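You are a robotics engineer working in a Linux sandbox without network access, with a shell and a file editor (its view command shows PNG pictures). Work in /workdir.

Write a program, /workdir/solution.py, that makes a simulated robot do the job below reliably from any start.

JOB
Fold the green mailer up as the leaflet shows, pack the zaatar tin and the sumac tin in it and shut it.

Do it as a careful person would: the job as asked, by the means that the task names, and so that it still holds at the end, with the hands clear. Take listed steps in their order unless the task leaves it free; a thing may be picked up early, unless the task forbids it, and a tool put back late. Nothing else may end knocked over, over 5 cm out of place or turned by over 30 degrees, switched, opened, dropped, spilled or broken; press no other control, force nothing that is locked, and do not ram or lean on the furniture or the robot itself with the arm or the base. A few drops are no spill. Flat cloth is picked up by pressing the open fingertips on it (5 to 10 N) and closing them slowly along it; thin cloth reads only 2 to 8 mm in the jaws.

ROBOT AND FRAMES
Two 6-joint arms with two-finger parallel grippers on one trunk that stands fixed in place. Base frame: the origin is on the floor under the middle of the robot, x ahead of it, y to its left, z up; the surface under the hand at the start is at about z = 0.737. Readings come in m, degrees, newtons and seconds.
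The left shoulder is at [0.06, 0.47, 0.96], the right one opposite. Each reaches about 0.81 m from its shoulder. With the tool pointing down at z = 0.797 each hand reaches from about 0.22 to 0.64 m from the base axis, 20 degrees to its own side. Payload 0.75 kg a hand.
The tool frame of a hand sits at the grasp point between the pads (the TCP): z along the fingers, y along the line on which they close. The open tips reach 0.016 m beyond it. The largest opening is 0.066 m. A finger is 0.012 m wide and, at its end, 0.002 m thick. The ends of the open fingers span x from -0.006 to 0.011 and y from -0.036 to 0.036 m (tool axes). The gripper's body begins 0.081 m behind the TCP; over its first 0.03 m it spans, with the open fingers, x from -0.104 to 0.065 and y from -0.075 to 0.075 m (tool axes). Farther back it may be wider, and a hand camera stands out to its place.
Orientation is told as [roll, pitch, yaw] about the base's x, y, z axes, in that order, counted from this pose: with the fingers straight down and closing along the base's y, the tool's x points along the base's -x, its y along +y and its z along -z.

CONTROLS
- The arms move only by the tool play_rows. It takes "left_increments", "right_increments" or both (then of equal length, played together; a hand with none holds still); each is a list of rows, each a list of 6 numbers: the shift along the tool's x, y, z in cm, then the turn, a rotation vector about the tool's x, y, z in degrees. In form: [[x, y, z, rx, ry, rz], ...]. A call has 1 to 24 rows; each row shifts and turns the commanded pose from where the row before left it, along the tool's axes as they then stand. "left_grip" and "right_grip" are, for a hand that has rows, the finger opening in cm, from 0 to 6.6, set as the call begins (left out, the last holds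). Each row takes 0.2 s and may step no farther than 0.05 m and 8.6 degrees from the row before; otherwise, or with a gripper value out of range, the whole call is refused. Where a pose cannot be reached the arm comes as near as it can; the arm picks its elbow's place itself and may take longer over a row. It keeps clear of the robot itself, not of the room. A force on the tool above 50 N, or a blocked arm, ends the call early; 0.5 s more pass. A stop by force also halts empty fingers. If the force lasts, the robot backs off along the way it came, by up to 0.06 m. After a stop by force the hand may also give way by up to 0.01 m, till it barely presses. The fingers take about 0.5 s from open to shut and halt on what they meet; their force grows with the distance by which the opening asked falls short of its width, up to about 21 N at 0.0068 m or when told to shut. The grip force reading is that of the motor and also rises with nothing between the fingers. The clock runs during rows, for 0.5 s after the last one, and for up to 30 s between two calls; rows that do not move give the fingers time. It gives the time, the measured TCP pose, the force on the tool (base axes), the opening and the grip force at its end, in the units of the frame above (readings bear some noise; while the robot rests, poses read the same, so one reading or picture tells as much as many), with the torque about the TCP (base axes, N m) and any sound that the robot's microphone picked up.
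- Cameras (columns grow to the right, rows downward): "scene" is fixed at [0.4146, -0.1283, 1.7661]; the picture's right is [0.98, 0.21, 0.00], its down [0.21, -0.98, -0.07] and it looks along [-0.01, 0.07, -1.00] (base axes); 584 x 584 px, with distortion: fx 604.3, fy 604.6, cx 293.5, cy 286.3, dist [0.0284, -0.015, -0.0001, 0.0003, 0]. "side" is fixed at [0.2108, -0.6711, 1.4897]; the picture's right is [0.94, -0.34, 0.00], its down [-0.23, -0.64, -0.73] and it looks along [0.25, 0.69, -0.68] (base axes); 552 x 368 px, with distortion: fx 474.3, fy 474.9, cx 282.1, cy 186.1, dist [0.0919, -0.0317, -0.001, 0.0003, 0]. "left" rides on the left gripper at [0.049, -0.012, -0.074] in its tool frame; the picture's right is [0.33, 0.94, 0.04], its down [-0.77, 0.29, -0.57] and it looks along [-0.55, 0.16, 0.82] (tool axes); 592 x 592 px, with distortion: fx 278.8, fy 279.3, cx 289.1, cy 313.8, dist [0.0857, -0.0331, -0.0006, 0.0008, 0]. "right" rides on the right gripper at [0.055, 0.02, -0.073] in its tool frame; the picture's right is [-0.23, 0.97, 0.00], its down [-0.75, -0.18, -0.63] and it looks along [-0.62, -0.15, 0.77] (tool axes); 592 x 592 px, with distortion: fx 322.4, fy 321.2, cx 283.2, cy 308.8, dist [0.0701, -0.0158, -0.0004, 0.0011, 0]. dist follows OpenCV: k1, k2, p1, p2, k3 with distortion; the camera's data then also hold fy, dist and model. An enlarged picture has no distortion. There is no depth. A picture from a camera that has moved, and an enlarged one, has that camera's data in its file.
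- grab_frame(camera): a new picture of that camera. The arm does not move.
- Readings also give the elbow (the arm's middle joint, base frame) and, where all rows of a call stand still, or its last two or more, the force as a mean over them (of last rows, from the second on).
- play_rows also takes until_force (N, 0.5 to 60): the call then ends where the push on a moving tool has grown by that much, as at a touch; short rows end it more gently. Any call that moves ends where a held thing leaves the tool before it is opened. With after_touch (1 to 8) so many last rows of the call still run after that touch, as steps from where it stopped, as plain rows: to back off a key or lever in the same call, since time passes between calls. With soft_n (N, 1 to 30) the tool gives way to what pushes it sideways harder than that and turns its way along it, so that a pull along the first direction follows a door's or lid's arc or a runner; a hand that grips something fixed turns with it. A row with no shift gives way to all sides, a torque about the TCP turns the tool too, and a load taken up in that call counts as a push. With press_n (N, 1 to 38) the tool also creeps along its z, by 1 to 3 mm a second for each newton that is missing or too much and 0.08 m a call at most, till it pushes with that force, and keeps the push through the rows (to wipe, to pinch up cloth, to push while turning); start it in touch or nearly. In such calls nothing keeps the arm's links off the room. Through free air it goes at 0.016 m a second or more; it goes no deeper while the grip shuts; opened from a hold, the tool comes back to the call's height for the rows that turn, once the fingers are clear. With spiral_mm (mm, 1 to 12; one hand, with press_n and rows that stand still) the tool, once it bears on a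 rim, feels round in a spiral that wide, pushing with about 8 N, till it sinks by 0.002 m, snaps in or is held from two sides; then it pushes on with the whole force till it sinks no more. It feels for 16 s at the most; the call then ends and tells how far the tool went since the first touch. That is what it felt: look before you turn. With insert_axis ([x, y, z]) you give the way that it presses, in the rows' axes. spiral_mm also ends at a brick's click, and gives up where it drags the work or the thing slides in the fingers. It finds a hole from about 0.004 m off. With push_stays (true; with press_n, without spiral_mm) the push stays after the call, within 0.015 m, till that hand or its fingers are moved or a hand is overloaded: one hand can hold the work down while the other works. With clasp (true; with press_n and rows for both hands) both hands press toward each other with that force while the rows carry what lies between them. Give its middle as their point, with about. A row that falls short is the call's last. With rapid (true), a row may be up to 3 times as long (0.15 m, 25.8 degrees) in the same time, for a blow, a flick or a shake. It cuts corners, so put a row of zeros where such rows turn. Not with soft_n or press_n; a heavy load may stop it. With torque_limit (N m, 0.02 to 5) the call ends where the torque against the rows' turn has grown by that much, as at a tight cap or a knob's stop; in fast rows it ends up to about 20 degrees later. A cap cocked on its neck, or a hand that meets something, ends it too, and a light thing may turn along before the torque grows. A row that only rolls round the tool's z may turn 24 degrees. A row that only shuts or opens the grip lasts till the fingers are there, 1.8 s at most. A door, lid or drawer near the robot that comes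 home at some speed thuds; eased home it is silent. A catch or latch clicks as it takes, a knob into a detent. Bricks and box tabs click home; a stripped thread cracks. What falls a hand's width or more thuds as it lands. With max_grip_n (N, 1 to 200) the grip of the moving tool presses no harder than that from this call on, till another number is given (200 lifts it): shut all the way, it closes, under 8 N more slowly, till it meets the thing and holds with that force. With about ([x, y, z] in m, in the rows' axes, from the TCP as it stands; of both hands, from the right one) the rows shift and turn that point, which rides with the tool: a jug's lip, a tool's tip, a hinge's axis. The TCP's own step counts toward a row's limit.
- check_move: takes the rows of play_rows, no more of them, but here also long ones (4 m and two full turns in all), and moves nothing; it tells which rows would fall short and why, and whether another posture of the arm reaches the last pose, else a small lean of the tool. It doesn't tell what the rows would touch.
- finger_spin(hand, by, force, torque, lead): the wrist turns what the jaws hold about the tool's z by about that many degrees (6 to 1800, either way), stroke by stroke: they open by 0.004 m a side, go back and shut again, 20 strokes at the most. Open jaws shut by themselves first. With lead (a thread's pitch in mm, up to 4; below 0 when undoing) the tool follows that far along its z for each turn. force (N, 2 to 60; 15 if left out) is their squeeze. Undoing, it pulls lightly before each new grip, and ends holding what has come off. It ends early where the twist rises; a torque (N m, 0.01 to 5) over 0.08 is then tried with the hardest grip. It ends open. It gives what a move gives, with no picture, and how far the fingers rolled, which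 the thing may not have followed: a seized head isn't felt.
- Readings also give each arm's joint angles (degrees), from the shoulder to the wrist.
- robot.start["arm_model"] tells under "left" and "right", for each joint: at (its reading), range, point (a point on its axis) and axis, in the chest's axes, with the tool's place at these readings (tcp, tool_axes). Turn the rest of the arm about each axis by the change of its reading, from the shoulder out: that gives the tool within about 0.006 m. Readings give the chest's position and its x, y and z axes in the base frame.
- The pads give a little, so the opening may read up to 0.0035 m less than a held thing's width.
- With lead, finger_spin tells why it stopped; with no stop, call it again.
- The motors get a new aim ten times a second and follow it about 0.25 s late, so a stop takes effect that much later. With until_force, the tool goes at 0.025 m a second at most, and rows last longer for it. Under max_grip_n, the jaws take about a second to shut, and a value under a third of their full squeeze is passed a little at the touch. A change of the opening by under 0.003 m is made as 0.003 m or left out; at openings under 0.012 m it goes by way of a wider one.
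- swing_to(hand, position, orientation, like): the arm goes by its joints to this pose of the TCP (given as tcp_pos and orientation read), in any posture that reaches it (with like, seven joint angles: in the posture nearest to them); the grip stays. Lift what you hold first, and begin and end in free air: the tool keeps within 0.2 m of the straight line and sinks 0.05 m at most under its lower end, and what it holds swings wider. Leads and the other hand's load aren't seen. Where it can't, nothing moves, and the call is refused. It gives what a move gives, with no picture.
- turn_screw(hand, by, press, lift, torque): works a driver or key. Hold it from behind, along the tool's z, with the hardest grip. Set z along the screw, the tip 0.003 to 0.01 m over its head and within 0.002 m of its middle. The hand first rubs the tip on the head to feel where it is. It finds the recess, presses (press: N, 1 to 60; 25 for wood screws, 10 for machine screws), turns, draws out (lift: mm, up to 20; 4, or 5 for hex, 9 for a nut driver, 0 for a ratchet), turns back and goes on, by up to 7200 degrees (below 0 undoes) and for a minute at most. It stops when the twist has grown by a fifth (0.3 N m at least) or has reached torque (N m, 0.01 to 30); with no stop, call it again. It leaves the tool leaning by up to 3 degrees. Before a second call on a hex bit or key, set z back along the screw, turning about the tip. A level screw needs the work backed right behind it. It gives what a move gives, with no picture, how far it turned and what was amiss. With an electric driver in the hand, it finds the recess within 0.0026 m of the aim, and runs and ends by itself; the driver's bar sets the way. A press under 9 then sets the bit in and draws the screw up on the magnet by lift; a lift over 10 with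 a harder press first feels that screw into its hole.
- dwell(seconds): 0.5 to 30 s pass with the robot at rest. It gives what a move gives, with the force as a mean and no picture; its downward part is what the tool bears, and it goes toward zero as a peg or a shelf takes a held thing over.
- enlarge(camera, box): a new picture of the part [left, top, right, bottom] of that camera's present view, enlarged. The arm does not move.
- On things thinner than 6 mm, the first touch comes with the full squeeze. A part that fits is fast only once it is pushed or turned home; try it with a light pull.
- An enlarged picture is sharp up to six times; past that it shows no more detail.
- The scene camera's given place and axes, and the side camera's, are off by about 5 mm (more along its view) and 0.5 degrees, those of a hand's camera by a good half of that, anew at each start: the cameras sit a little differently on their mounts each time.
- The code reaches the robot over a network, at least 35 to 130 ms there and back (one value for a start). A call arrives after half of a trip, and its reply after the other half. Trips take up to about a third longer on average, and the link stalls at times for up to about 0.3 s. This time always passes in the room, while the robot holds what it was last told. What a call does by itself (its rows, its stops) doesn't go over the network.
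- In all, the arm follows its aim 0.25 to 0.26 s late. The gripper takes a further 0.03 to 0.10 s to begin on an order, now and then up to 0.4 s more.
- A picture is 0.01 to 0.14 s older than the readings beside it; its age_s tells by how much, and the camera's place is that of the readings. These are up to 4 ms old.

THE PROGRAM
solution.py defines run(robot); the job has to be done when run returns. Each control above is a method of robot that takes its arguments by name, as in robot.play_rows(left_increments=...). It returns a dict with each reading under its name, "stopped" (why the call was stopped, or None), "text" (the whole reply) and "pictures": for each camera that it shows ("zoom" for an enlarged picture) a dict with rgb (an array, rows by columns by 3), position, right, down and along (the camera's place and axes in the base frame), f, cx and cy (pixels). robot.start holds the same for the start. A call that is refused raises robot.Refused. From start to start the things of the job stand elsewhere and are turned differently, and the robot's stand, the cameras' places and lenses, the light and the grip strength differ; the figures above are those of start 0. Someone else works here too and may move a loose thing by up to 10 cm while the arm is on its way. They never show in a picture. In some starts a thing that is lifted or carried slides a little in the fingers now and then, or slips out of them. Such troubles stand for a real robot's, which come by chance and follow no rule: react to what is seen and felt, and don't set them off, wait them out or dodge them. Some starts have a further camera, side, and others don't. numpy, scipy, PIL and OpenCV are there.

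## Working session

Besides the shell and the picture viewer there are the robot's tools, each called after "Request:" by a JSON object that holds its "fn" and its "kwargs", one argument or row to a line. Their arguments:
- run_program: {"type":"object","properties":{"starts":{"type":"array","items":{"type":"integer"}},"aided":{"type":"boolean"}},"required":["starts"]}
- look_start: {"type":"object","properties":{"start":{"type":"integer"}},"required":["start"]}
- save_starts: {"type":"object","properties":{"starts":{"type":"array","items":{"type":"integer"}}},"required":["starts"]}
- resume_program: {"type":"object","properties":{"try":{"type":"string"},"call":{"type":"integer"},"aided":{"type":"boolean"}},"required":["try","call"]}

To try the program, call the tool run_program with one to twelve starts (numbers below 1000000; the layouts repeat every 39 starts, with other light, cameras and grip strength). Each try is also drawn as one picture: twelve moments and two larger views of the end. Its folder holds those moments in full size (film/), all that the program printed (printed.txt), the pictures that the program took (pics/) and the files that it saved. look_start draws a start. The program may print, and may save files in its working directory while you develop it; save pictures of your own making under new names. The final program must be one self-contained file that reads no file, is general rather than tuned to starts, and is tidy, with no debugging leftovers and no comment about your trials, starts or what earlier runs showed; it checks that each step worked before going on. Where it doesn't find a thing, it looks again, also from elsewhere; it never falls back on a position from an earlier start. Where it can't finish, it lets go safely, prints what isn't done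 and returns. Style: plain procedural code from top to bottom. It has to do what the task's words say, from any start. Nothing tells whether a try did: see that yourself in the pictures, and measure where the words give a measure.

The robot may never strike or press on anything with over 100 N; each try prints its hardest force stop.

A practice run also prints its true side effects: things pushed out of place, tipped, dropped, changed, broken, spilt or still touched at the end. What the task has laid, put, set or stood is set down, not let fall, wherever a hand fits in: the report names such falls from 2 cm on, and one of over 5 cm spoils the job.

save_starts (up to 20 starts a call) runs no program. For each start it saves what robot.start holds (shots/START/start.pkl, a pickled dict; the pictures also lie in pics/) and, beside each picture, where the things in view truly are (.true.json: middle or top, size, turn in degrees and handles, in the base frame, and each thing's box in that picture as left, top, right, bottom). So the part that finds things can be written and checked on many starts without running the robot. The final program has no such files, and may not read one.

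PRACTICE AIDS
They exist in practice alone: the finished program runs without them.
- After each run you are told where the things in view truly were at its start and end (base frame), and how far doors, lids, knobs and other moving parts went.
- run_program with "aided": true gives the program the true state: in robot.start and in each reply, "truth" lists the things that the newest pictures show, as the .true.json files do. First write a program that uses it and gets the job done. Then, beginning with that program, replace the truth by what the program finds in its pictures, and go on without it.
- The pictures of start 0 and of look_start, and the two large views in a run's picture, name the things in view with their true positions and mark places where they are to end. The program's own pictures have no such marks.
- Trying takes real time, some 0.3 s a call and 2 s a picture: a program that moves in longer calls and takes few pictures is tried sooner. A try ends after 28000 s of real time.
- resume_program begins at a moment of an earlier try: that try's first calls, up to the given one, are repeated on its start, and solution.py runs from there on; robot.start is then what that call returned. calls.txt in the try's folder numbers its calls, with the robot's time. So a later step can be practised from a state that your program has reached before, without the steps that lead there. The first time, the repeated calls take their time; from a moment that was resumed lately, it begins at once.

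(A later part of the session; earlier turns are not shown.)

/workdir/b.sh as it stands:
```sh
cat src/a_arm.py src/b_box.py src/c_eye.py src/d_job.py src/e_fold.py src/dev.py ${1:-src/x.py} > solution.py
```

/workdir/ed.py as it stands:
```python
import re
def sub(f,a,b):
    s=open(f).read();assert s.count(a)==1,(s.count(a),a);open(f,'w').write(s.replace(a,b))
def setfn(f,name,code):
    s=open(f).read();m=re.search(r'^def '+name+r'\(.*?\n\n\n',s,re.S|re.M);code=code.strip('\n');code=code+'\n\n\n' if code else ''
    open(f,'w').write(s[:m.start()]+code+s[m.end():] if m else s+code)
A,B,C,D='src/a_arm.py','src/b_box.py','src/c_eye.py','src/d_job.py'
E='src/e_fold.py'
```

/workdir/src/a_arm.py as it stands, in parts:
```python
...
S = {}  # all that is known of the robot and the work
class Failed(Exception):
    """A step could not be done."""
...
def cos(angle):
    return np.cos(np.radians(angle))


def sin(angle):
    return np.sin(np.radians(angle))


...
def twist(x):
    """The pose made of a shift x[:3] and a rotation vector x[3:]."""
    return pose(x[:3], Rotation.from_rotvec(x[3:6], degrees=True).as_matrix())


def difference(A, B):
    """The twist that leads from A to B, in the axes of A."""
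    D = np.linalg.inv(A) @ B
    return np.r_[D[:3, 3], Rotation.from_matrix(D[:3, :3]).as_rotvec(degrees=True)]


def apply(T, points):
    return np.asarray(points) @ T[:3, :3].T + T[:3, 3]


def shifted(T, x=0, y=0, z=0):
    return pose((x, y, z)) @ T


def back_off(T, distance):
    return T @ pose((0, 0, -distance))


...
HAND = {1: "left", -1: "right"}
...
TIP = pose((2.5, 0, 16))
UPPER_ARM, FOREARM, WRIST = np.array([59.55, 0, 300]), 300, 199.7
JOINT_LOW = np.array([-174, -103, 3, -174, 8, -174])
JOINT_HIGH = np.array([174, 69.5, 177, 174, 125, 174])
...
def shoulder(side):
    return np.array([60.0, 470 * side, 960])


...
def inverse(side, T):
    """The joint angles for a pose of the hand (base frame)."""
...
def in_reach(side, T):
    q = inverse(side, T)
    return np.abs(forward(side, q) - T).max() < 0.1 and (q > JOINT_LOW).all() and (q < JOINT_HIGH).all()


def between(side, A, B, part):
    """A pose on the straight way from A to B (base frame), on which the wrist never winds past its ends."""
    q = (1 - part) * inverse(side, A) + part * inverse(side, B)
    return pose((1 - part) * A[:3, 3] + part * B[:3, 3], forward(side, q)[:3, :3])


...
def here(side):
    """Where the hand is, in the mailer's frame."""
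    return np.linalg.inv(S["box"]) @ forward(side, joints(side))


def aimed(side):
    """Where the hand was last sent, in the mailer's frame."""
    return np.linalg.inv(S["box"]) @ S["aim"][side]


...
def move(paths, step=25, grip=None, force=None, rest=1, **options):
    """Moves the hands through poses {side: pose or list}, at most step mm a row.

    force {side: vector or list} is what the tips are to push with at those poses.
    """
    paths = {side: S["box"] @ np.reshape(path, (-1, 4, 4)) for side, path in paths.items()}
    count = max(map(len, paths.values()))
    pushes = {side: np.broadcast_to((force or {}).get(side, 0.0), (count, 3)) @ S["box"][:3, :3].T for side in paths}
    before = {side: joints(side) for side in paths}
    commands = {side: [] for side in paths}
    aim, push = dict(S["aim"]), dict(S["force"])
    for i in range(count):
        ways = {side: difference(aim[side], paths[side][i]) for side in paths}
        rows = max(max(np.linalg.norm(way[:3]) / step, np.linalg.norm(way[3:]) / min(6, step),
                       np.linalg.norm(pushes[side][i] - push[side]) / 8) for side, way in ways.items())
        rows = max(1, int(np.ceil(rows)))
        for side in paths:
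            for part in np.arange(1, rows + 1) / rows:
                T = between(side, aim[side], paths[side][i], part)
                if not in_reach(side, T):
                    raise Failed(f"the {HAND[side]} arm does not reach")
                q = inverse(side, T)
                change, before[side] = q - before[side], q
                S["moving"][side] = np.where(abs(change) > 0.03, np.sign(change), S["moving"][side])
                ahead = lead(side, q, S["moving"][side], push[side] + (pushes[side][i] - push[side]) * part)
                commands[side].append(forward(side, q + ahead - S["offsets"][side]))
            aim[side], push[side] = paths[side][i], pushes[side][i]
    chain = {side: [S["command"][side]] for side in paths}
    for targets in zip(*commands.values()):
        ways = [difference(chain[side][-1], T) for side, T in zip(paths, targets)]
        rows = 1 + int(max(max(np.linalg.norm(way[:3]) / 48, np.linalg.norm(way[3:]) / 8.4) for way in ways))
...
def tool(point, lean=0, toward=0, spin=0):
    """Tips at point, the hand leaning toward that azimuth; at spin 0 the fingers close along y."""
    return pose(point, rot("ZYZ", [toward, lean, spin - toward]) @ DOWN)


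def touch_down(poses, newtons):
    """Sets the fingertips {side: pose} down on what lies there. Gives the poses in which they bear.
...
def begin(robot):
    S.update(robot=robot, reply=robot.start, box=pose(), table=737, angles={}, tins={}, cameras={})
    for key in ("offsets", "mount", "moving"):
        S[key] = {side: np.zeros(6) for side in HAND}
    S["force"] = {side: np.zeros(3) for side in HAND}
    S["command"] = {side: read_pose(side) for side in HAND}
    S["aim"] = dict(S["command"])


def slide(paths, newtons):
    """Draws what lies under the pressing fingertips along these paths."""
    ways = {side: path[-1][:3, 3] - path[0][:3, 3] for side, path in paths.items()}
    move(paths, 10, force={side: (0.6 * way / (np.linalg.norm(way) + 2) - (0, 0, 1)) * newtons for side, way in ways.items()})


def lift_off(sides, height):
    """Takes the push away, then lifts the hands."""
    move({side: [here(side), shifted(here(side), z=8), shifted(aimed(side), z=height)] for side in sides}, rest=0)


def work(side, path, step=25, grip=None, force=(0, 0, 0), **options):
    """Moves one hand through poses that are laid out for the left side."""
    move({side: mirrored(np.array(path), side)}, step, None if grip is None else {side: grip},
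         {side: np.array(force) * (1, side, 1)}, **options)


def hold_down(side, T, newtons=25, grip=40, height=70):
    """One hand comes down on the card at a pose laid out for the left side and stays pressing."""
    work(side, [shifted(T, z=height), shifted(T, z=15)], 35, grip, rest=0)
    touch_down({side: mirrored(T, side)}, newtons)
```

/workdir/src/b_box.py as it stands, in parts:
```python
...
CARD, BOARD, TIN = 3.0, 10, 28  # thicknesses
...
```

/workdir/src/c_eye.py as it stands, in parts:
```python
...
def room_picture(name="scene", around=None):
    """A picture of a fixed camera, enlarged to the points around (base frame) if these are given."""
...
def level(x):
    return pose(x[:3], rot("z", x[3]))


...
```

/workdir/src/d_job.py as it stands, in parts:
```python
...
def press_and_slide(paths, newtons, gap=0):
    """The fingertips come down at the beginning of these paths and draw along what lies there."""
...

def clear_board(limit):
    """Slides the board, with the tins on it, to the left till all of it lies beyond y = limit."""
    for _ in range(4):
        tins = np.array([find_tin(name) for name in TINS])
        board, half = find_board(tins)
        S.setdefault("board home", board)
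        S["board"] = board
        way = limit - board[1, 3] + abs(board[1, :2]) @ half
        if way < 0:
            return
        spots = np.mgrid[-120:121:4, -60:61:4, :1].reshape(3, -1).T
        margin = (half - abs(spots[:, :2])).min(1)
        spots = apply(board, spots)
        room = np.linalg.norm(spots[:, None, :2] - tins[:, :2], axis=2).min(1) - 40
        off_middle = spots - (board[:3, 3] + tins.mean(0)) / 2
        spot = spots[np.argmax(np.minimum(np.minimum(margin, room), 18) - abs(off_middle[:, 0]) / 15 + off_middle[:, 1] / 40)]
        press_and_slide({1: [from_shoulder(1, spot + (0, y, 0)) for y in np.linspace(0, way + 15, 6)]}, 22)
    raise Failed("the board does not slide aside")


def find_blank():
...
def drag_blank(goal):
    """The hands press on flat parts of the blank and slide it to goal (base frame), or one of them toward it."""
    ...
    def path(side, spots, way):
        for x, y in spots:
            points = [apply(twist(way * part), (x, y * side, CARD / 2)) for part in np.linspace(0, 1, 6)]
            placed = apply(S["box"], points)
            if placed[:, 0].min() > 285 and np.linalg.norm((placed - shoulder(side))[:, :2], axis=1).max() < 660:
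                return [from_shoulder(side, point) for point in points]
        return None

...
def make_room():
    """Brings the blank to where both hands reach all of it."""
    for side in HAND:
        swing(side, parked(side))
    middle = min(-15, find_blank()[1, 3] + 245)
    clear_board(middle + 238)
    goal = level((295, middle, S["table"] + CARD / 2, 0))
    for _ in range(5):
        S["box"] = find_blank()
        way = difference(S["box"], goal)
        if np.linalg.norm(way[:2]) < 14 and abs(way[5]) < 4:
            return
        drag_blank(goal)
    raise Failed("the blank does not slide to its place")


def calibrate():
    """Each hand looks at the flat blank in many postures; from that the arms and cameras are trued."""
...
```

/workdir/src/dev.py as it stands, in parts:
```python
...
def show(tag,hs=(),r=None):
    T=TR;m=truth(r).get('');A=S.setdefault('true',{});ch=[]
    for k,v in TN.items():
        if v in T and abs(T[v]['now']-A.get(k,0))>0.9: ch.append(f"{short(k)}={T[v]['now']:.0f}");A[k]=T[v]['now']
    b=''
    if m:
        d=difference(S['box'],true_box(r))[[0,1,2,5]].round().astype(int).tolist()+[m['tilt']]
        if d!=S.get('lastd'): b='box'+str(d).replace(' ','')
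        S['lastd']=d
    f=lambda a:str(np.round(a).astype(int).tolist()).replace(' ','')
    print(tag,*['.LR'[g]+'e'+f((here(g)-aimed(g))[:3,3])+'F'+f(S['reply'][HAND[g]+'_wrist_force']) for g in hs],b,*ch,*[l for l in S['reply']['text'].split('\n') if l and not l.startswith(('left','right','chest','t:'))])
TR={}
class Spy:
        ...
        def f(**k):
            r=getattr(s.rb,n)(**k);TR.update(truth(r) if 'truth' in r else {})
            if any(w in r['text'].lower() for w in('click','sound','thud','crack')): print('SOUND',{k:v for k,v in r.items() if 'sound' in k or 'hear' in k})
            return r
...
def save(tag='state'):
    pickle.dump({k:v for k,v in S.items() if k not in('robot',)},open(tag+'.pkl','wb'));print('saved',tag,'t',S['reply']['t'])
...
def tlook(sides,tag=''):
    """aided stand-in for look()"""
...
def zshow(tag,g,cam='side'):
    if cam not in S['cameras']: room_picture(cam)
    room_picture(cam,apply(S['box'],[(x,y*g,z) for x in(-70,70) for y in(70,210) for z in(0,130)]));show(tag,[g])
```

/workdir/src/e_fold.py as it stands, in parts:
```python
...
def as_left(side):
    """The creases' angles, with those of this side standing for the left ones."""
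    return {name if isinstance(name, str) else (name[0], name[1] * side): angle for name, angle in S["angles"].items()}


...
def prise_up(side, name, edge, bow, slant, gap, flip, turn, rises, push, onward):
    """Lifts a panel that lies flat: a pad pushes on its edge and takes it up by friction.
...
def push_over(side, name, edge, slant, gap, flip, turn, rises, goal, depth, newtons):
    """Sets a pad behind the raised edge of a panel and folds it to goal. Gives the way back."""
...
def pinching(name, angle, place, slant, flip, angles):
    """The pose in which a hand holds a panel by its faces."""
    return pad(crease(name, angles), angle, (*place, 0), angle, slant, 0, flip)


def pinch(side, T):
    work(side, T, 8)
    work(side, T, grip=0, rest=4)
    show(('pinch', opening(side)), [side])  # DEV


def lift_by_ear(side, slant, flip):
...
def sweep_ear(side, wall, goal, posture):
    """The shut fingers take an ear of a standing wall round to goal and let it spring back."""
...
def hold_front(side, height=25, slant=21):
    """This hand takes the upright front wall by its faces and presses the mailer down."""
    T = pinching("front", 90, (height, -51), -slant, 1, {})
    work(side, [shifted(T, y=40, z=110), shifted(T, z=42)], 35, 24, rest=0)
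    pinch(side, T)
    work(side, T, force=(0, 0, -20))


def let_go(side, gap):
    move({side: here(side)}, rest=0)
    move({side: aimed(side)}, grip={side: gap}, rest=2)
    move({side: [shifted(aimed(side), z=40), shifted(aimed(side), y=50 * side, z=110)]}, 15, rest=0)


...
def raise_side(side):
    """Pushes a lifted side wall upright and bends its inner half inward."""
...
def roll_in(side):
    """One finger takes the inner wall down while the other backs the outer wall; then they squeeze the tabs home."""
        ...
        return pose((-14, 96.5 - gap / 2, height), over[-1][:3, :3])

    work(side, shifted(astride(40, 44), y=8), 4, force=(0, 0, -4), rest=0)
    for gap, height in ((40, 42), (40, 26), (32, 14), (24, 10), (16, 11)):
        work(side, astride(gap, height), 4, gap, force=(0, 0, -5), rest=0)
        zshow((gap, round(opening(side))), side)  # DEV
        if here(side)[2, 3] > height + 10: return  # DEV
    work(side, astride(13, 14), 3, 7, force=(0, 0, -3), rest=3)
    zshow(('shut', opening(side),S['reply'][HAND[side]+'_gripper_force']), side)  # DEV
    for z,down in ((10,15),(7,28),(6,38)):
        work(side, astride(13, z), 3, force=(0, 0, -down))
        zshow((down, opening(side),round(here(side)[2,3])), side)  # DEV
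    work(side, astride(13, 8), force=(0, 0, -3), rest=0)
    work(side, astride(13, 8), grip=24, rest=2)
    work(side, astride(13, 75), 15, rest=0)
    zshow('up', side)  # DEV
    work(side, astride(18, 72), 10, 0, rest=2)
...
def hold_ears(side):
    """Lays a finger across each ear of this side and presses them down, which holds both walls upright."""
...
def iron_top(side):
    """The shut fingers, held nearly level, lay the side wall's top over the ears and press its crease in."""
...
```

Request:
{"fn": "run_program", "kwargs": {
  "starts": [33,24,8],
  "aided": true
}}

```text
start 33: the program crashed; ended at 47 s after 49 calls; force stops 0; side effects: tin sumac on the floor; tin board was pushed out of place; picture: runs/058_start33/film.png
truly, at the start (base frame, m): green mailer middle [0.305, -0.34, 0.747], turned -100.0 degrees; zaatar tin middle [0.368, 0.038, 0.771], turned 174.0 degrees; green mailer inside top [0.309, -0.341, 0.748], turned -100.0 degrees; sumac tin middle [0.367, -0.05, 0.771], turned -137.0 degrees; narrow beech board middle [0.377, -0.019, 0.751], turned 164.0 degrees; green mailer left inner wall middle [0.337, -0.161, 0.747], turned to 0.0 degrees (shut 90.0, open 0.0); green mailer left wall top middle [0.332, -0.191, 0.747], turned to 0.0 degrees (shut 90.0, open 0.0); green mailer left front ear middle [0.241, -0.211, 0.747], turned to -0.0 degrees (shut 90.0, open 0.0); green mailer left outer wall middle [0.326, -0.221, 0.747], turned to -0.0 degrees (shut 90.0, open 0.0); green mailer right outer wall middle [0.284, -0.459, 0.747], turned to -0.0 degrees (shut 90.0, open 0.0); green mailer right wall top middle [0.278, -0.49, 0.747], turned to 0.0 degrees (shut 90.0, open 0.0); green mailer right back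 ear middle [0.368, -0.469, 0.747], turned to 0.0 degrees (shut 90.0, open 0.0); green mailer right inner wall middle [0.273, -0.519, 0.747], turned to 0.0 degrees (shut 90.0, open 0.0); green mailer right front ear middle [0.201, -0.439, 0.747], turned to -0.0 degrees (shut 90.0, open 0.0); green mailer left back ear middle [0.409, -0.241, 0.747], turned to 0.0 degrees (shut 90.0, open 0.0); green mailer back wall middle [0.39, -0.355, 0.747], turned to -0.0 degrees (shut 90.0, open 0.0)
truly, at the end (base frame, m): green mailer middle [0.305, -0.34, 0.747], turned -100.0 degrees; zaatar tin middle [0.391, 0.342, 0.771], turned -149.0 degrees; green mailer inside top [0.309, -0.341, 0.748], turned -100.0 degrees; sumac tin middle [0.769, 0.795, 0.02], turned -96.0 degrees; narrow beech board middle [0.436, 0.28, 0.751], turned -156.0 degrees; green mailer back wall middle [0.39, -0.355, 0.747], turned to -0.0 degrees (shut 90.0, open 0.0); green mailer right outer wall middle [0.284, -0.459, 0.747], turned to -0.0 degrees (shut 90.0, open 0.0); green mailer right back ear middle [0.368, -0.469, 0.747], turned to 0.0 degrees (shut 90.0, open 0.0); green mailer right wall top middle [0.278, -0.49, 0.747], turned to 0.0 degrees (shut 90.0, open 0.0); green mailer front wall middle [0.22, -0.325, 0.747], turned to 0.0 degrees (shut 90.0, open 0.0); green mailer lid middle [0.474, -0.37, 0.747], turned to -0.0 degrees (shut 90.0, open 0.0); green mailer right front ear middle [0.201, -0.439, 0.747], turned to -0.0 degrees (shut 90.0, open 0.0); green mailer right inner wall middle [0.273, -0.519, 0.747], turned to 0.0 degrees (shut 90.0, open 0.0); green mailer right lid wing middle [0.457, -0.471, 0.747], turned to 0.0 degrees (shut 90.0, open 0.0); green mailer left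 outer wall middle [0.326, -0.221, 0.747], turned to -0.0 degrees (shut 90.0, open 0.0); green mailer left back ear middle [0.409, -0.241, 0.747], turned to 0.0 degrees (shut 90.0, open 0.0)
truly, parts that move: green mailer left inner wall turns from 90 (shut) to 0 (open) degrees: 0 at the start, 0 to 0 on the way, 0 at the end; green mailer left wall top turns from 90 (shut) to 0 (open) degrees: 0 at the start, 0 to 0 on the way, 0 at the end; green mailer left front ear turns from 90 (shut) to 0 (open) degrees: -0 at the start, -0 to -0 on the way, -0 at the end; green mailer left outer wall turns from 90 (shut) to 0 (open) degrees: -0 at the start, -0 to -0 on the way, -0 at the end; green mailer right outer wall turns from 90 (shut) to 0 (open) degrees: -0 at the start, -0 to -0 on the way, -0 at the end; green mailer right wall top turns from 90 (shut) to 0 (open) degrees: 0 at the start, 0 to 0 on the way, 0 at the end; green mailer right back ear turns from 90 (shut) to 0 (open) degrees: 0 at the start, 0 to 0 on the way, 0 at the end; green mailer right inner wall turns from 90 (shut) to 0 (open) degrees: 0 at the start, 0 to 0 on the way, 0 at the end
blank [ 306.9 -333.9] -10 0.67
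board [383. -14.] 74 [217. 111.] 0.84
SOUND {'heard': 'thud'}
slid Le[-7,32,-11]F[4,-1,1] box[305,-340,747,-10,0] heard: thud
SOUND {'heard': 'thud'}
Traceback (most recent call last):
  File "solution.py", line 1032, in run
    make_room();show('end')
    ~~~~~~~~~^^
  File "solution.py", line 721, in make_room
    clear_board(middle + 238)
    ~~~~~~~~~~~^^^^^^^^^^^^^^
  File "solution.py", line 666, in clear_board
    tins = np.array([find_tin(name) for name in TINS])
                     ~~~~~~~~^^^^^^
  File "solution.py", line 628, in find_tin
    found = seek_tin(look_down((*place[:2], height), 160), name, (*place[:2], height), 180)
                     ~~~~~~~~~^^^^^^^^^^^^^^^^^^^^^^^^^^^
  File "solution.py", line 617, in look_down
    move({1: back_off(from_shoulder(1, point + (0, 0, 30), 0, spin), height - 30)}, 45, {1: 66}, rest=2)
    ~~~~^^^^^^^^^^^^^^^^^^^^^^^^^^^^^^^^^^^^^^^^^^^^^^^^^^^^^^^^^^^^^^^^^^^^^^^^^^^^^^^^^^^^^^^^^^^^^^^^
  File "solution.py", line 226, in move
    raise Failed(f"the {HAND[side]} arm does not reach")
<run_path>.Failed: the left arm does not reach

start 24: the program crashed; ended at 11 s after 16 calls; force stops 0; side effects: none; picture: runs/058_start24/film.png
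truly, at the start (base frame, m): green mailer middle [0.341, -0.036, 0.748], turned -39.0 degrees; zaatar tin middle [0.26, 0.318, 0.771], turned -7.0 degrees; green mailer inside top [0.343, -0.033, 0.75], turned -39.0 degrees; sumac tin middle [0.225, 0.217, 0.771], turned 160.0 degrees; spray bottle middle [0.479, 0.541, 0.881], turned 80.0 degrees; green mailer front wall middle [0.287, -0.104, 0.748], turned to 0.0 degrees (shut 90.0, open 0.0); green mailer left front ear middle [0.197, -0.03, 0.748], turned to -0.0 degrees (shut 90.0, open 0.0); green mailer left outer wall middle [0.246, 0.039, 0.748], turned to -0.0 degrees (shut 90.0, open 0.0); narrow beech board middle [0.243, 0.253, 0.752], turned -25.0 degrees; green mailer left wall top middle [0.222, 0.059, 0.748], turned to 0.0 degrees (shut 90.0, open 0.0); green mailer left lid wing middle [0.369, 0.162, 0.748], turned to 0.0 degrees (shut 90.0, open 0.0); green mailer back wall middle [0.395, 0.031, 0.748], turned to -0.0 degrees (shut 90.0, open 0.0); green mailer right front ear middle [0.378, -0.175, 0.748], turned to -0.0 degrees (shut 90.0, open 0.0); green mailer tuck flap middle [0.499, 0.161, 0.748], turned to -0.0 degrees (shut 90.0, open 0.0); green mailer left inner wall middle [0.199, 0.078, 0.748], turned to 0.0 degrees (shut 90.0, open 0.0); green mailer right outer wall middle [0.435, -0.112, 0.748], turned to -0.0 degrees (shut 90.0, open 0.0)
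truly, at the end (base frame, m): green mailer middle [0.341, -0.036, 0.748], turned -39.0 degrees; zaatar tin middle [0.26, 0.318, 0.771], turned -7.0 degrees; green mailer inside top [0.343, -0.033, 0.75], turned -39.0 degrees; sumac tin middle [0.225, 0.217, 0.771], turned 160.0 degrees; narrow beech board middle [0.243, 0.253, 0.752], turned -25.0 degrees; green mailer left lid wing middle [0.369, 0.162, 0.748], turned to 0.0 degrees (shut 90.0, open 0.0); green mailer left back ear middle [0.304, 0.103, 0.748], turned to 0.0 degrees (shut 90.0, open 0.0); green mailer left inner wall middle [0.199, 0.078, 0.748], turned to 0.0 degrees (shut 90.0, open 0.0); green mailer left wall top middle [0.222, 0.059, 0.748], turned to 0.0 degrees (shut 90.0, open 0.0); green mailer left outer wall middle [0.246, 0.039, 0.748], turned to -0.0 degrees (shut 90.0, open 0.0); green mailer right front ear middle [0.378, -0.175, 0.748], turned to -0.0 degrees (shut 90.0, open 0.0); green mailer lid middle [0.448, 0.097, 0.748], turned to -0.0 degrees (shut 90.0, open 0.0); green mailer tuck flap middle [0.499, 0.161, 0.748], turned to -0.0 degrees (shut 90.0, open 0.0); green mailer back wall middle [0.395, 0.031, 0.748], turned to -0.0 degrees (shut 90.0, open 0.0); green mailer right inner wall middle [0.483, -0.15, 0.748], turned to 0.0 degrees (shut 90.0, open 0.0); green mailer right wall top middle [0.459, -0.131, 0.748], turned to 0.0 degrees (shut 90.0, open 0.0)
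truly, parts that move: green mailer front wall turns from 90 (shut) to 0 (open) degrees: 0 at the start, 0 to 0 on the way, 0 at the end; green mailer left front ear turns from 90 (shut) to 0 (open) degrees: -0 at the start, -0 to -0 on the way, -0 at the end; green mailer left outer wall turns from 90 (shut) to 0 (open) degrees: -0 at the start, -0 to -0 on the way, -0 at the end; green mailer left wall top turns from 90 (shut) to 0 (open) degrees: 0 at the start, 0 to 0 on the way, 0 at the end; green mailer left lid wing turns from 90 (shut) to 0 (open) degrees: 0 at the start, 0 to 0 on the way, 0 at the end; green mailer back wall turns from 90 (shut) to 0 (open) degrees: -0 at the start, -0 to -0 on the way, -0 at the end; green mailer right front ear turns from 90 (shut) to 0 (open) degrees: -0 at the start, -0 to -0 on the way, -0 at the end; green mailer tuck flap turns from 90 (shut) to 0 (open) degrees: -0 at the start, -0 to -0 on the way, -0 at the end
blank [341.3 -23.2] 52 0.89
board [238.7 246.1] 68 [220. 116.] 0.75
Traceback (most recent call last):
  File "solution.py", line 1032, in run
    make_room();show('end')
    ~~~~~~~~~^^
  File "solution.py", line 721, in make_room
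    clear_board(middle + 238)
    ~~~~~~~~~~~^^^^^^^^^^^^^^
  File "solution.py", line 679, in clear_board
    press_and_slide({1: [from_shoulder(1, spot + (0, y, 0)) for y in np.linspace(0, way + 15, 6)]}, 22)
                         ~~~~~~~~~~~~~^^^^^^^^^^^^^^^^^^^^^
  File "solution.py", line 611, in from_shoulder
    raise Failed(f"the {HAND[side]} arm does not reach")
<run_path>.Failed: the left arm does not reach

start 8: the program crashed; ended at 62 s after 72 calls; force stops 1, the hardest at 54 N; side effects: tin board was pushed out of place; parcel left roll is still touched; parcel left inner is still touched; picture: runs/058_start8/film.png
truly, at the start (base frame, m): green mailer middle [0.246, -0.161, 0.747], turned -105.0 degrees; zaatar tin middle [0.456, 0.115, 0.771], turned 176.0 degrees; green mailer inside top [0.25, -0.162, 0.749], turned -105.0 degrees; sumac tin middle [0.376, 0.161, 0.771], turned 93.0 degrees; green mailer right lid wing middle [0.386, -0.305, 0.747], turned to 0.0 degrees (shut 90.0, open 0.0); narrow beech board middle [0.403, 0.137, 0.751], turned -122.0 degrees; green mailer lid middle [0.411, -0.206, 0.747], turned to -0.0 degrees (shut 90.0, open 0.0); green mailer tuck flap middle [0.49, -0.227, 0.747], turned to -0.0 degrees (shut 90.0, open 0.0); green mailer right back ear middle [0.298, -0.296, 0.747], turned to 0.0 degrees (shut 90.0, open 0.0); green mailer back wall middle [0.33, -0.184, 0.747], turned to -0.0 degrees (shut 90.0, open 0.0); green mailer left inner wall middle [0.293, 0.014, 0.747], turned to 0.0 degrees (shut 90.0, open 0.0); green mailer left wall top middle [0.285, -0.015, 0.747], turned to 0.0 degrees (shut 90.0, open 0.0); green mailer left lid wing middle [0.439, -0.108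, 0.747], turned to 0.0 degrees (shut 90.0, open 0.0); green mailer left outer wall middle [0.277, -0.045, 0.747], turned to -0.0 degrees (shut 90.0, open 0.0); green mailer right outer wall middle [0.214, -0.278, 0.747], turned to -0.0 degrees (shut 90.0, open 0.0); green mailer right wall top middle [0.206, -0.308, 0.747], turned to 0.0 degrees (shut 90.0, open 0.0)
truly, at the end (base frame, m): green mailer middle [0.248, -0.161, 0.748], turned -105.0 degrees; zaatar tin middle [0.443, 0.362, 0.771], turned -163.0 degrees; green mailer inside top [0.251, -0.162, 0.749], turned -105.0 degrees; sumac tin middle [0.352, 0.376, 0.771], turned 113.0 degrees; green mailer left wall top middle [0.287, -0.014, 0.748], turned to -0.2 degrees (shut 90.0, open 0.0); green mailer right back ear middle [0.3, -0.295, 0.748], turned to 0.0 degrees (shut 90.0, open 0.0); green mailer left outer wall middle [0.279, -0.044, 0.748], turned to -0.0 degrees (shut 90.0, open 0.0); green mailer left inner wall middle [0.295, 0.015, 0.748], turned to 0.2 degrees (shut 90.0, open 0.0); green mailer right lid wing middle [0.388, -0.304, 0.748], turned to 0.1 degrees (shut 90.0, open 0.0); green mailer left back ear middle [0.36, -0.071, 0.748], turned to 0.0 degrees (shut 90.0, open 0.0); green mailer right outer wall middle [0.216, -0.278, 0.748], turned to 0.0 degrees (shut 90.0, open 0.0); green mailer left front ear middle [0.195, -0.027, 0.748], turned to -0.0 degrees (shut 90.0, open 0.0); green mailer right wall top middle [0.209, -0.308, 0.748], turned to -0.0 degrees (shut 90.0, open 0.0); green mailer back wall middle [0.331, -0.183, 0.748], turned to -0.0 degrees (shut 90.0, open 0.0); green mailer right inner wall middle [0.201, -0.337, 0.748], turned to -0.0 degrees (shut 90.0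, open 0.0); green mailer lid middle [0.413, -0.205, 0.748], turned to 0.0 degrees (shut 90.0, open 0.0)
truly, parts that move: green mailer right lid wing turns from 90 (shut) to 0 (open) degrees: 0 at the start, 0 to 0.1 on the way, 0.1 at the end; green mailer lid turns from 90 (shut) to 0 (open) degrees: -0 at the start, -0 to -0 on the way, 0 at the end; green mailer tuck flap turns from 90 (shut) to 0 (open) degrees: -0 at the start, -0 to -0 on the way, -0 at the end; green mailer right back ear turns from 90 (shut) to 0 (open) degrees: 0 at the start, 0 to 0 on the way, 0 at the end; green mailer back wall turns from 90 (shut) to 0 (open) degrees: -0 at the start, -0 to -0 on the way, -0 at the end; green mailer left inner wall turns from 90 (shut) to 0 (open) degrees: 0 at the start, 0 to 0.2 on the way, 0.2 at the end; green mailer left wall top turns from 90 (shut) to 0 (open) degrees: 0 at the start, -0.2 to 0 on the way, -0.2 at the end; green mailer left lid wing turns from 90 (shut) to 0 (open) degrees: 0 at the start, 0 to 0 on the way, 0 at the end
blank [ 249.3 -160. ] -15 0.82
board [399.6 124.6] -32 [211. 117.] 1.0
slid Le[3,21,-2]F[6,-7,10] box[246,-161,747,-15,0]
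board [387.  353.7] -10 [210. 116.] 1.0
blank [ 249.3 -159.9] -15 0.82
STOP Le[5,-7,15]F[2,-1,4] Re[4,3,10]F[0,1,1] box[-1,-1,10,0,0] stops so far: 1, the hardest at 54 N stopped in row 4 (right hand): the force on the tool passed its limit at 54 N (the readings are from after the stop); the commanded pose is now the measured one
Traceback (most recent call last):
  File "solution.py", line 1032, in run
    make_room();show('end')
    ~~~~~~~~~^^
  File "solution.py", line 728, in make_room
    drag_blank(goal)
    ~~~~~~~~~~^^^^^^
  File "solution.py", line 712, in drag_blank
    press_and_slide(paths, 12)
    ~~~~~~~~~~~~~~~^^^^^^^^^^^
  File "solution.py", line 657, in press_and_slide
    found = touch_down({side: path[0] for side, path in paths.items()}, 22)
  File "solution.py", line 254, in touch_down
    move({side: [T] * 5 for side, T in poses.items()},
    ~~~~^^^^^^^^^^^^^^^^^^^^^^^^^^^^^^^^^^^^^^^^^^^^^^
  File "solution.py", line 239, in move
    play({side: poses[1:] + poses[-1:] * rest for side, poses in chain.items()}, grip or {}, **options)
    ~~~~^^^^^^^^^^^^^^^^^^^^^^^^^^^^^^^^^^^^^^^^^^^^^^^^^^^^^^^^^^^^^^^^^^^^^^^^^^^^^^^^^^^^^^^^^^^^^^^
  File "solution.py", line 199, in play
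    raise Failed(stopped)
<run_path>.Failed: stopped in row 4 (right hand): the force on the tool passed its limit at 54 N (the readings are from after the stop); the commanded pose is now the measured one
```

```bash
cd /workdir
cat > tmp/e.py <<'E'
from ed import *
setfn(A,'slide','''
def slide(paths, newtons):
    """Draws what lies under the pressing fingertips along these paths, and makes up for what it trails."""
    ways = {side: path[-1][:3, 3] - path[0][:3, 3] for side, path in paths.items()}
    force = {side: (0.3 * way / (np.linalg.norm(way) + 2) - (0, 0, 1)) * newtons for side, way in ways.items()}
    move(paths, 10, force=force)
    move({side: shifted(path[-1], *(path[-1] - here(side))[:2, 3]) for side, path in paths.items()}, 5, force=force)
''')
sub(A,'table=737','table=742')
setfn(D,'from_shoulder','''
def from_shoulder(side, point, least=8, spin=None, height=110):
    """A pose with the tips at point (mailer's frame) that leans no more than it must to be reached from that height."""
    toward = apply(np.linalg.inv(S["box"]), shoulder(side)) - point
    toward = np.degrees(np.arctan2(toward[1], toward[0]))
    for lean in sorted(range(-24, 45, 4), key=lambda lean: abs(lean - least)):
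        T = tool(point, lean, toward, toward + 180 if spin is None else spin)
        if all(in_reach(side, S["box"] @ shifted(near, out * cos(toward), out * sin(toward), z))
               for near, z in ((T, -25), (T, 100), (back_off(T, height), 0)) for out in (-15, 15)):
            return T
    raise Failed(f"the {HAND[side]} arm does not reach")
''')
sub(D,'from_shoulder(1, point + (0, 0, 30), 0, spin), height - 30)','from_shoulder(1, point + (0, 0, 30), 0, spin, height - 30), height - 30)')
sub(D,'''def clear_board(limit):
    """Slides the board, with the tins on it, to the left till all of it lies beyond y = limit."""
''','''def feel_table(x, y):
    """Feels for the table at this place and notes its height. Tells whether it is there."""
    T = from_shoulder(1, np.array([x, y, S["table"]]))
    move({1: [shifted(T, z=110), shifted(T, z=28)]}, 35, {1: 0})
    heights = []
    for z in range(24, -28, -2):
        move({1: shifted(T, z=z)}, rest=0)
        heights.append(here(1)[2, 3])
        there = len(heights) > 2 and heights[-3] - heights[-1] < 1.3
        if there:
            S["table"] = heights[-1]
            break
    print('table',np.round(heights[-4:],1),there)  # DEV
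    lift_off([1], 110)
    return there


def clear_board(limit):
    """Slides the board, with the tins on it, to the left till it lies beyond y = limit or as far as the table goes.

    Gives the y up to which the table is then free.
    """
''')
s=open(D).read()
a=s.index('''        S.setdefault("board home"''');b=s.index('''    raise Failed("the board does not slide''')
s=s[:a]+'''        S["board"], middle = board, (board[:3, 3] + tins.mean(0)) / 2
        way = np.array([np.clip(middle[0], 330, 430) - middle[0], limit + 10 - board[1, 3] + abs(board[1, :2]) @ half, 0])
        while "board home" not in S and way[1] > 100 and not feel_table(*(middle + way + (0, 50, 0))[:2]):
            limit, way[1] = limit - 25, way[1] - 25
        S.setdefault("board home", board)
        if way[1] < 12:
            return limit
        spots = np.mgrid[-120:121:4, -60:61:4, :1].reshape(3, -1).T
        margin = (half - abs(spots[:, :2])).min(1)
        spots = apply(board, spots)
        room = np.minimum(margin, np.linalg.norm(spots[:, None, :2] - tins[:, :2], axis=2).min(1) - 40)
        spot = spots[np.argmax(np.minimum(room, 18) - abs(spots[:, 0] - middle[0]) / 15 - np.maximum(spots[:, 1] - middle[1], 0) / 3)]
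        press_and_slide({1: [from_shoulder(1, spot + way * part) for part in np.linspace(0, 1, 6)]}, 20)
'''+s[b:]
open(D,'w').write(s)
sub(D,'''    middle = min(-15, find_blank()[1, 3] + 245)
    clear_board(middle + 238)
    goal = level((295, middle, S["table"] + CARD / 2, 0))
''','''    free = clear_board(min(-20, find_blank()[1, 3] + 245) + 238)
    goal = level((295, free - 238, S["table"] + CARD / 2, 0))
''')
sub(D,'touch_down({side: path[0] for side, path in paths.items()}, 22)','touch_down({side: shifted(path[0], z=4) for side, path in paths.items()}, 22)')
s=open('src/dev.py').read()
s+='''def guard(f):
    import traceback
    try: f()
    except Exception as e: print('EXC',repr(e)[:200],*[f'{t.name}:{t.lineno}' for t in traceback.extract_tb(e.__traceback__)[1:]])
'''
open('src/dev.py','w').write(s)
E
PYTHONPATH=. python tmp/e.py; cat > src/x.py <<'E'
VIEW=tool((-25,140,150),5,-60,-60)
def look(g,tag='',fake={}):
    work(g,VIEW,40,66,rest=2);tlook([g],tag)
    if 'log' in S: S['angles'].update({(k if k in('front','back','lid','tuck') else (k,g)):v for k,v in fake.items()})
def ears(g):
    sweep_ear(g,'back',75,(46,108,-85));look(g,'b1',{'back ear':35})
    sweep_ear(g,'back',172,(26,150,-152));look(g,'b2',{'back ear':88,'back':57})
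    sweep_ear(g,'front',168,(21,90,-160));look(g,'f',{'front ear':88})
def walls(g):
    hold_down(-g,tool((-30,65,4),28,90,-90),30);look(g,'0')
    for i in range(3):
        prise_up(g,'back',(158,98),{'back':44},22,30,1,22,(80,90),7,1.5);look(g,'bp',{'back':14})
        if S['angles']['back']>8: break
    work(g,push_over(g,'back',(158,98),22,40,1,10,(75,92),88,9,2),20);look(g,'b88',{'back':36})
    lift_off([-g],110)
    drag_blank(level((395,S['box'][1,3],S['box'][2,3],0)));look(-g,'');look(g,'dragged');save('a')
    hold_down(-g,tool((-5,180,4),28,90,-90))
    work(g,push_over(g,'back',(158,98),25,40,1,10,(80,92),142,20,2),20);look(g,'b142',{'back':70})
    lift_off([-g],110);work(-g,tool((-30,150,120),27,90,90),40);hold_down(-g,tool((-18,46,4),27,90,90),30,24);look(g,'held')
    for i in range(3):
        prise_up(g,('front ear',1),(55,21),{('front ear',1):45},0,40,1,0,(86,104),5,2);look(g,'ep',{'front ear':20})
        if as_left(g)['front ear',1]>10: break
    lift_by_ear(g,8,1);look(g,'el',{'front':22,'front ear':30})
    push_over(g,'front',(55,-62),-8,44,1,0,(82,90),86,12,5)
    T=pinching('front',90,(25,-52),-20,1,{});pinch(g,T);work(g,T,force=(0,0,-20));S['angles']['front']=90
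    lift_off([-g],110);work(-g,tool((-30,150,120),27,90,90),40);look(-g,'w');save('w')
def side(g):
    for i in range(3):
        prise_up(g,('inner',1),(53.1,8),{('top',1):24,('inner',1):34},0,40,-1,0,(86,98),6,3);look(g,'prised',{'top':6,'inner':15,'outer':0})
        if as_left(g)['inner',1]>8: break
    raise_side(g);look(g,'raised',{'outer':45,'top':9,'inner':42})
def roll(g):
    iron_top(g);look(g,'ironed',{'outer':50,'top':46,'inner':45})
    roll_in(g);look(g,'rolled',{'outer':90,'top':90,'inner':90})
def job():
    g=-1
    make_room();calibrate();save('cal')
    walls(g)
    ears(-g);hold_front(-g);let_go(g,24);look(g,'s');save('s')
    ears(g);side(g);save('r')
    hold_front(g,33,12);let_go(-g,24);look(-g,'w');hold_ears(-g);let_go(g,24);look(g,'held',{'back':90});save('h')
    roll(g);save('d')
def run(robot):
    begin(Spy(robot));guard(job)
E
cat > tmp/e.py <<'E'
from ed import *
sub('src/dev.py','''    if cam not in S['cameras']: room_picture(cam)
    room_picture(cam,apply(S['box'],[(x,y*g''','''    if not S.get('zs'): return S.get('verbose') and show(tag,[g])
    if cam not in S['cameras']: room_picture(cam)
    room_picture(cam,apply(S['box'],[(x,y*g''')
sub('src/dev.py','''    print(tag,*['.LR''','''    if S.get('verbose') or S.get('zs') or tag=='STOP': print(tag,*['.LR''')
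E
PYTHONPATH=. python tmp/e.py; sh b.sh; python -c "import solution"
```

```text
(no output)
```

Request:
{"fn": "run_program", "kwargs": {
  "starts": [33,8],
  "aided": true
}}

```text
start 33: the program ran to its end; ended at 142 s after 154 calls; force stops 0; side effects: tin board was pushed out of place; picture: runs/059_start33/film.png
truly, at the start (base frame, m): green mailer middle [0.305, -0.34, 0.747], turned -100.0 degrees; zaatar tin middle [0.368, 0.038, 0.771], turned 174.0 degrees; green mailer inside top [0.309, -0.341, 0.748], turned -100.0 degrees; sumac tin middle [0.367, -0.05, 0.771], turned -137.0 degrees; narrow beech board middle [0.377, -0.019, 0.751], turned 164.0 degrees; green mailer left inner wall middle [0.337, -0.161, 0.747], turned to 0.0 degrees (shut 90.0, open 0.0); green mailer left wall top middle [0.332, -0.191, 0.747], turned to 0.0 degrees (shut 90.0, open 0.0); green mailer left front ear middle [0.241, -0.211, 0.747], turned to -0.0 degrees (shut 90.0, open 0.0); green mailer left outer wall middle [0.326, -0.221, 0.747], turned to -0.0 degrees (shut 90.0, open 0.0); green mailer right outer wall middle [0.284, -0.459, 0.747], turned to -0.0 degrees (shut 90.0, open 0.0); green mailer right wall top middle [0.278, -0.49, 0.747], turned to 0.0 degrees (shut 90.0, open 0.0); green mailer right back ear middle [0.368, -0.469, 0.747], turned to 0.0 degrees (shut 90.0, open 0.0); green mailer right inner wall middle [0.273, -0.519, 0.747], turned to 0.0 degrees (shut 90.0, open 0.0); green mailer right front ear middle [0.201, -0.439, 0.747], turned to -0.0 degrees (shut 90.0, open 0.0); green mailer left back ear middle [0.409, -0.241, 0.747], turned to 0.0 degrees (shut 90.0, open 0.0); green mailer back wall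 middle [0.39, -0.355, 0.747], turned to -0.0 degrees (shut 90.0, open 0.0)
truly, at the end (base frame, m): green mailer middle [0.298, -0.102, 0.747], turned -89.0 degrees; zaatar tin middle [0.354, 0.321, 0.771], turned 178.0 degrees; green mailer inside top [0.302, -0.102, 0.748], turned -89.0 degrees; sumac tin middle [0.358, 0.236, 0.771], turned -133.0 degrees; green mailer left outer wall middle [0.296, 0.019, 0.747], turned to -0.0 degrees (shut 90.0, open 0.0); green mailer left front ear middle [0.211, 0.012, 0.747], turned to 0.0 degrees (shut 90.0, open 0.0); green mailer left wall top middle [0.296, 0.049, 0.747], turned to -0.1 degrees (shut 90.0, open 0.0); green mailer front wall middle [0.211, -0.104, 0.747], turned to 0.0 degrees (shut 90.0, open 0.0); green mailer left inner wall middle [0.295, 0.08, 0.747], turned to 0.1 degrees (shut 90.0, open 0.0); green mailer left back ear middle [0.381, 0.015, 0.747], turned to 0.1 degrees (shut 90.0, open 0.0); green mailer back wall middle [0.384, -0.101, 0.747], turned to -0.0 degrees (shut 90.0, open 0.0); green mailer right inner wall middle [0.3, -0.285, 0.747], turned to 0.3 degrees (shut 90.0, open 0.0); green mailer right wall top middle [0.3, -0.254, 0.747], turned to -0.1 degrees (shut 90.0, open 0.0); green mailer right outer wall middle [0.299, -0.223, 0.747], turned to 0.0 degrees (shut 90.0, open 0.0); green mailer left lid wing middle [0.469, 0.002, 0.747], turned to 0.1 degrees (shut 90.0, open 0.0); green mailer right front ear middle [0.214, -0.219, 0.747], turned to 0.0 degrees (shut 90.0, open 0.0)
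truly, parts that move: green mailer left inner wall turns from 90 (shut) to 0 (open) degrees: 0 at the start, 0 to 0.1 on the way, 0.1 at the end; green mailer left wall top turns from 90 (shut) to 0 (open) degrees: 0 at the start, -0.1 to 0 on the way, -0.1 at the end; green mailer left front ear turns from 90 (shut) to 0 (open) degrees: -0 at the start, -0 to -0 on the way, 0 at the end; green mailer left outer wall turns from 90 (shut) to 0 (open) degrees: -0 at the start, -0 to -0 on the way, -0 at the end; green mailer right outer wall turns from 90 (shut) to 0 (open) degrees: -0 at the start, -0.1 to -0 on the way, 0 at the end; green mailer right wall top turns from 90 (shut) to 0 (open) degrees: 0 at the start, -0.1 to 0.6 on the way, -0.1 at the end; green mailer right back ear turns from 90 (shut) to 0 (open) degrees: 0 at the start, 0 to 0.1 on the way, 0.1 at the end; green mailer right inner wall turns from 90 (shut) to 0 (open) degrees: 0 at the start, 0 to 0.3 on the way, 0.3 at the end
blank [ 305.8 -334.1] -10 0.67
board [381.7 -13.4] 74 [212. 108.] 0.85
table [748.7 747.4 746.4 746.2] True
board [369.8 275.4] 78 [212. 107.] 0.87
blank [ 304.9 -334.3] -10 0.67
blank [ 305.1 -187.9] -6 0.72
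blank [ 302.6 -107.6] 0 0.9
blank [298.4 -95.9] 1 0.91
EXC Failed('the left arm does not reach') job:1094 calibrate:762 move:226

start 8: the program ran to its end; ended at 232 s after 256 calls; force stops 0; side effects: tin board was pushed out of place; parcel left inner is still touched; picture: runs/059_start8/film.png
truly, at the start (base frame, m): green mailer middle [0.246, -0.161, 0.747], turned -105.0 degrees; zaatar tin middle [0.456, 0.115, 0.771], turned 176.0 degrees; green mailer inside top [0.25, -0.162, 0.749], turned -105.0 degrees; sumac tin middle [0.376, 0.161, 0.771], turned 93.0 degrees; green mailer right lid wing middle [0.386, -0.305, 0.747], turned to 0.0 degrees (shut 90.0, open 0.0); narrow beech board middle [0.403, 0.137, 0.751], turned -122.0 degrees; green mailer lid middle [0.411, -0.206, 0.747], turned to -0.0 degrees (shut 90.0, open 0.0); green mailer tuck flap middle [0.49, -0.227, 0.747], turned to -0.0 degrees (shut 90.0, open 0.0); green mailer right back ear middle [0.298, -0.296, 0.747], turned to 0.0 degrees (shut 90.0, open 0.0); green mailer back wall middle [0.33, -0.184, 0.747], turned to -0.0 degrees (shut 90.0, open 0.0); green mailer left inner wall middle [0.293, 0.014, 0.747], turned to 0.0 degrees (shut 90.0, open 0.0); green mailer left wall top middle [0.285, -0.015, 0.747], turned to 0.0 degrees (shut 90.0, open 0.0); green mailer left lid wing middle [0.439, -0.108, 0.747], turned to 0.0 degrees (shut 90.0, open 0.0); green mailer left outer wall middle [0.277, -0.045, 0.747], turned to -0.0 degrees (shut 90.0, open 0.0); green mailer right outer wall middle [0.214, -0.278, 0.747], turned to -0.0 degrees (shut 90.0, open 0.0); green mailer right wall top middle [0.206, -0.308, 0.747], turned to 0.0 degrees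 (shut 90.0, open 0.0)
truly, at the end (base frame, m): green mailer middle [0.391, -0.025, 0.748], turned -92.0 degrees; zaatar tin middle [0.444, 0.334, 0.771], turned -169.0 degrees; green mailer inside top [0.395, -0.025, 0.749], turned -92.0 degrees; sumac tin middle [0.355, 0.358, 0.771], turned 108.0 degrees; green mailer left inner wall middle [0.397, 0.157, 0.747], turned to 0.1 degrees (shut 90.0, open 0.0); green mailer left wall top middle [0.396, 0.127, 0.747], turned to -0.1 degrees (shut 90.0, open 0.0); green mailer left outer wall middle [0.395, 0.096, 0.748], turned to 0.0 degrees (shut 90.0, open 0.0); green mailer left front ear middle [0.31, 0.094, 0.748], turned to 0.0 degrees (shut 90.0, open 0.0); green mailer left back ear middle [0.476, 0.088, 0.761], turned to 0.0 degrees (shut 90.0, open 0.0); green mailer right wall top middle [0.386, -0.177, 0.748], turned to -0.1 degrees (shut 90.0, open 0.0); green mailer right outer wall middle [0.387, -0.146, 0.748], turned to 0.0 degrees (shut 90.0, open 0.0); green mailer right inner wall middle [0.385, -0.207, 0.748], turned to 0.1 degrees (shut 90.0, open 0.0); green mailer right front ear middle [0.302, -0.138, 0.748], turned to 0.0 degrees (shut 90.0, open 0.0); narrow beech board middle [0.387, 0.342, 0.751], turned -107.0 degrees; green mailer right back ear middle [0.468, -0.143, 0.761], turned to 0.0 degrees (shut 90.0, open 0.0); green mailer left lid wing middle [0.55, 0.072, 0.808], turned to 0.0 degrees (shut 90.0, open 0.0)
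truly, parts that move: green mailer right lid wing turns from 90 (shut) to 0 (open) degrees: 0 at the start, 0 to 7 on the way, 1.4 at the end; green mailer lid turns from 90 (shut) to 0 (open) degrees: -0 at the start, -0.1 to 14.1 on the way, 0.8 at the end; green mailer tuck flap turns from 90 (shut) to 0 (open) degrees: -0 at the start, -0 to -0 on the way, 0 at the end; green mailer right back ear turns from 90 (shut) to 0 (open) degrees: 0 at the start, 0 to 0 on the way, 0 at the end; green mailer back wall turns from 90 (shut) to 0 (open) degrees: -0 at the start, -0 to 82 on the way, 31.9 at the end; green mailer left inner wall turns from 90 (shut) to 0 (open) degrees: 0 at the start, 0 to 0.2 on the way, 0.1 at the end; green mailer left wall top turns from 90 (shut) to 0 (open) degrees: 0 at the start, -0.2 to 0 on the way, -0.1 at the end; green mailer left lid wing turns from 90 (shut) to 0 (open) degrees: 0 at the start, 0 to 0 on the way, 0 at the end
blank [ 248.4 -159.4] -15 0.81
board [399.7 126.3] -32 [208. 114.] 1.0
table [748.6 747.4 747.2 747.1] True
board [388.6 333.6] -16 [203. 112.] 1.0
blank [ 247.4 -158.8] -15 0.8
blank [296.  -24.8] -1 0.89
cal 0.37202973140177 95 {1: array([ 0.2,  0.8, -0.4,  1.6,  1.2,  0.7]), -1: array([-0.4,  0.3, -0.4,  1.8, -0.3,  1.9])} {1: array([-0.6,  0.2,  0.3, -0.2,  0.2,  0.2]), -1: array([-1.1,  1.4,  6.1, -0. , -0.2, -0.1])}
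saved cal t 160.2
LOOK 0 ([0, 0, 0], 0)
LOOK bp back=10 ([-1, 0, 0], 0)
LOOK b88 back=35 ([0, 0, 0], 0)
LOOK  back=32 ([1, 0, 0], 0)
LOOK dragged ([0, 0, 0], 0)
saved a t 225.3
EXC Failed('the right arm does not reach') job:1095 walls:1075 push_over:834 work:285 move:226
```

```bash
cd /workdir && cat > tmp/e.py <<'E'
from ed import *
sub(A,'''def between(''','''def reachable(side, T):
    """The pose itself (base frame), or else the least leaning of it that the arm reaches."""
    def leaning(x):
        return T @ twist(np.r_[0, 0, 0, x])

    def excess(x):
        q = inverse(side, leaning(x))
        stretch = np.linalg.norm(apply(leaning(x) @ np.linalg.inv(TIP), (0, 0, -WRIST)) - shoulder(side)) - 598
        return np.r_[x / 30, np.maximum(np.r_[q - JOINT_HIGH, JOINT_LOW - q, stretch] + 0.5, 0)]

    x = np.zeros(3) if in_reach(side, T) else least_squares(excess, np.zeros(3), diff_step=1e-3).x
    if np.linalg.norm(x) > 25 or not in_reach(side, leaning(x)):
        raise Failed(f"the {HAND[side]} arm does not reach")
    return leaning(x)


def between(''')
sub(A,'''    paths = {side: S["box"] @ np.reshape(path, (-1, 4, 4)) for side, path in paths.items()}
    count''','''    paths = {side: [reachable(side, S["box"] @ T) for T in np.reshape(path, (-1, 4, 4))] for side, path in paths.items()}
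    count''')
sub(A,'''                T = between(side, aim[side], paths[side][i], part)
                if not in_reach(side, T):
                    raise Failed(f"the {HAND[side]} arm does not reach")
                q = inverse(side, T)
''','''                q = inverse(side, reachable(side, between(side, aim[side], paths[side][i], part)))
''')
E
PYTHONPATH=. python tmp/e.py; cat > tmp/t6.py <<'E'
# reach survey of job2() over box placements
exec(open('src/fake.py').read());exec(open('src/x.py').read())
def tlook(*a):pass
save=snap=zshow=make_room=drag_blank=tlook
def calibrate(): S['box']=level((295,0,745,0))
def drag_blank(g): S['box']=level((395,0,745,0))
L=[]
def move(paths,step=25,grip=None,force=None,rest=1,**o):
    fr=[f for f in inspect.stack()[1:] if f.function not in('work','<module>','touch_down','pinch')]
    for g,p in paths.items():
        for T in np.reshape(p,(-1,4,4)): L.append((f"{fr[0].function}@{fr[1].lineno}{'.LR'[g]}",g,S['box'][0,3],aimed(g),T));S['aim'][g]=S['box']@T
job()
from collections import defaultdict
for dx,y,h in eval(sys.argv[1]):
    W=defaultdict(float)
    for n,g,x,A,T in L:
        B=level((x+dx,y,740,h))
        try:
            R=reachable(g,B@T);e=np.linalg.norm(difference(B@T,R)[3:])
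        except Failed: e=99
        if e>.5:
            q=inverse(g,B@T);k=np.argmax(np.maximum(q-JOINT_HIGH,JOINT_LOW-q));W[n+'j%d'%(k+1)]=max(W[n+'j%d'%(k+1)],e)
    print((dx,y,h),*[f'{k}={v:.0f}' for k,v in W.items()])
E
python tmp/t6.py "[(0,0,0),(0,0,-4),(0,0,4),(0,-20,-2),(0,-20,2),(0,-50,0),(0,-50,6),(0,-95,0),(0,-95,10)]"
```

```text
Traceback (most recent call last):
  File "/workdir/tmp/t6.py", line 12, in <module>
    job()
    ~~~^^
  File "<string>", line 42, in job
  File "<string>", line 34, in roll
  File "<string>", line 173, in roll_in
KeyError: 'reply'
```

```bash
cd /workdir && sed -i "s/,S\['reply'\]\[HAND\[side\]+'_gripper_force'\]//" src/e_fold.py && python tmp/t6.py "[(0,0,0),(0,0,-4),(0,0,4),(0,-20,-2),(0,-20,2),(0,-50,0),(0,-50,6),(0,-95,0),(0,-95,10)]"
```

```text
(0, 0, 0) push_over@18Rj2=5
(0, 0, -4)
(0, 0, 4) push_over@18Rj2=10
(0, -20, -2)
(0, -20, 2) push_over@18Rj2=5
(0, -50, 0) raise_side@31Rj6=1
(0, -50, 6) push_over@18Rj2=6 raise_side@31Rj6=2
(0, -95, 0) raise_side@31Rj6=2
(0, -95, 10) push_over@18Rj2=5 sweep_ear@8Rj6=1 raise_side@31Rj6=2
```

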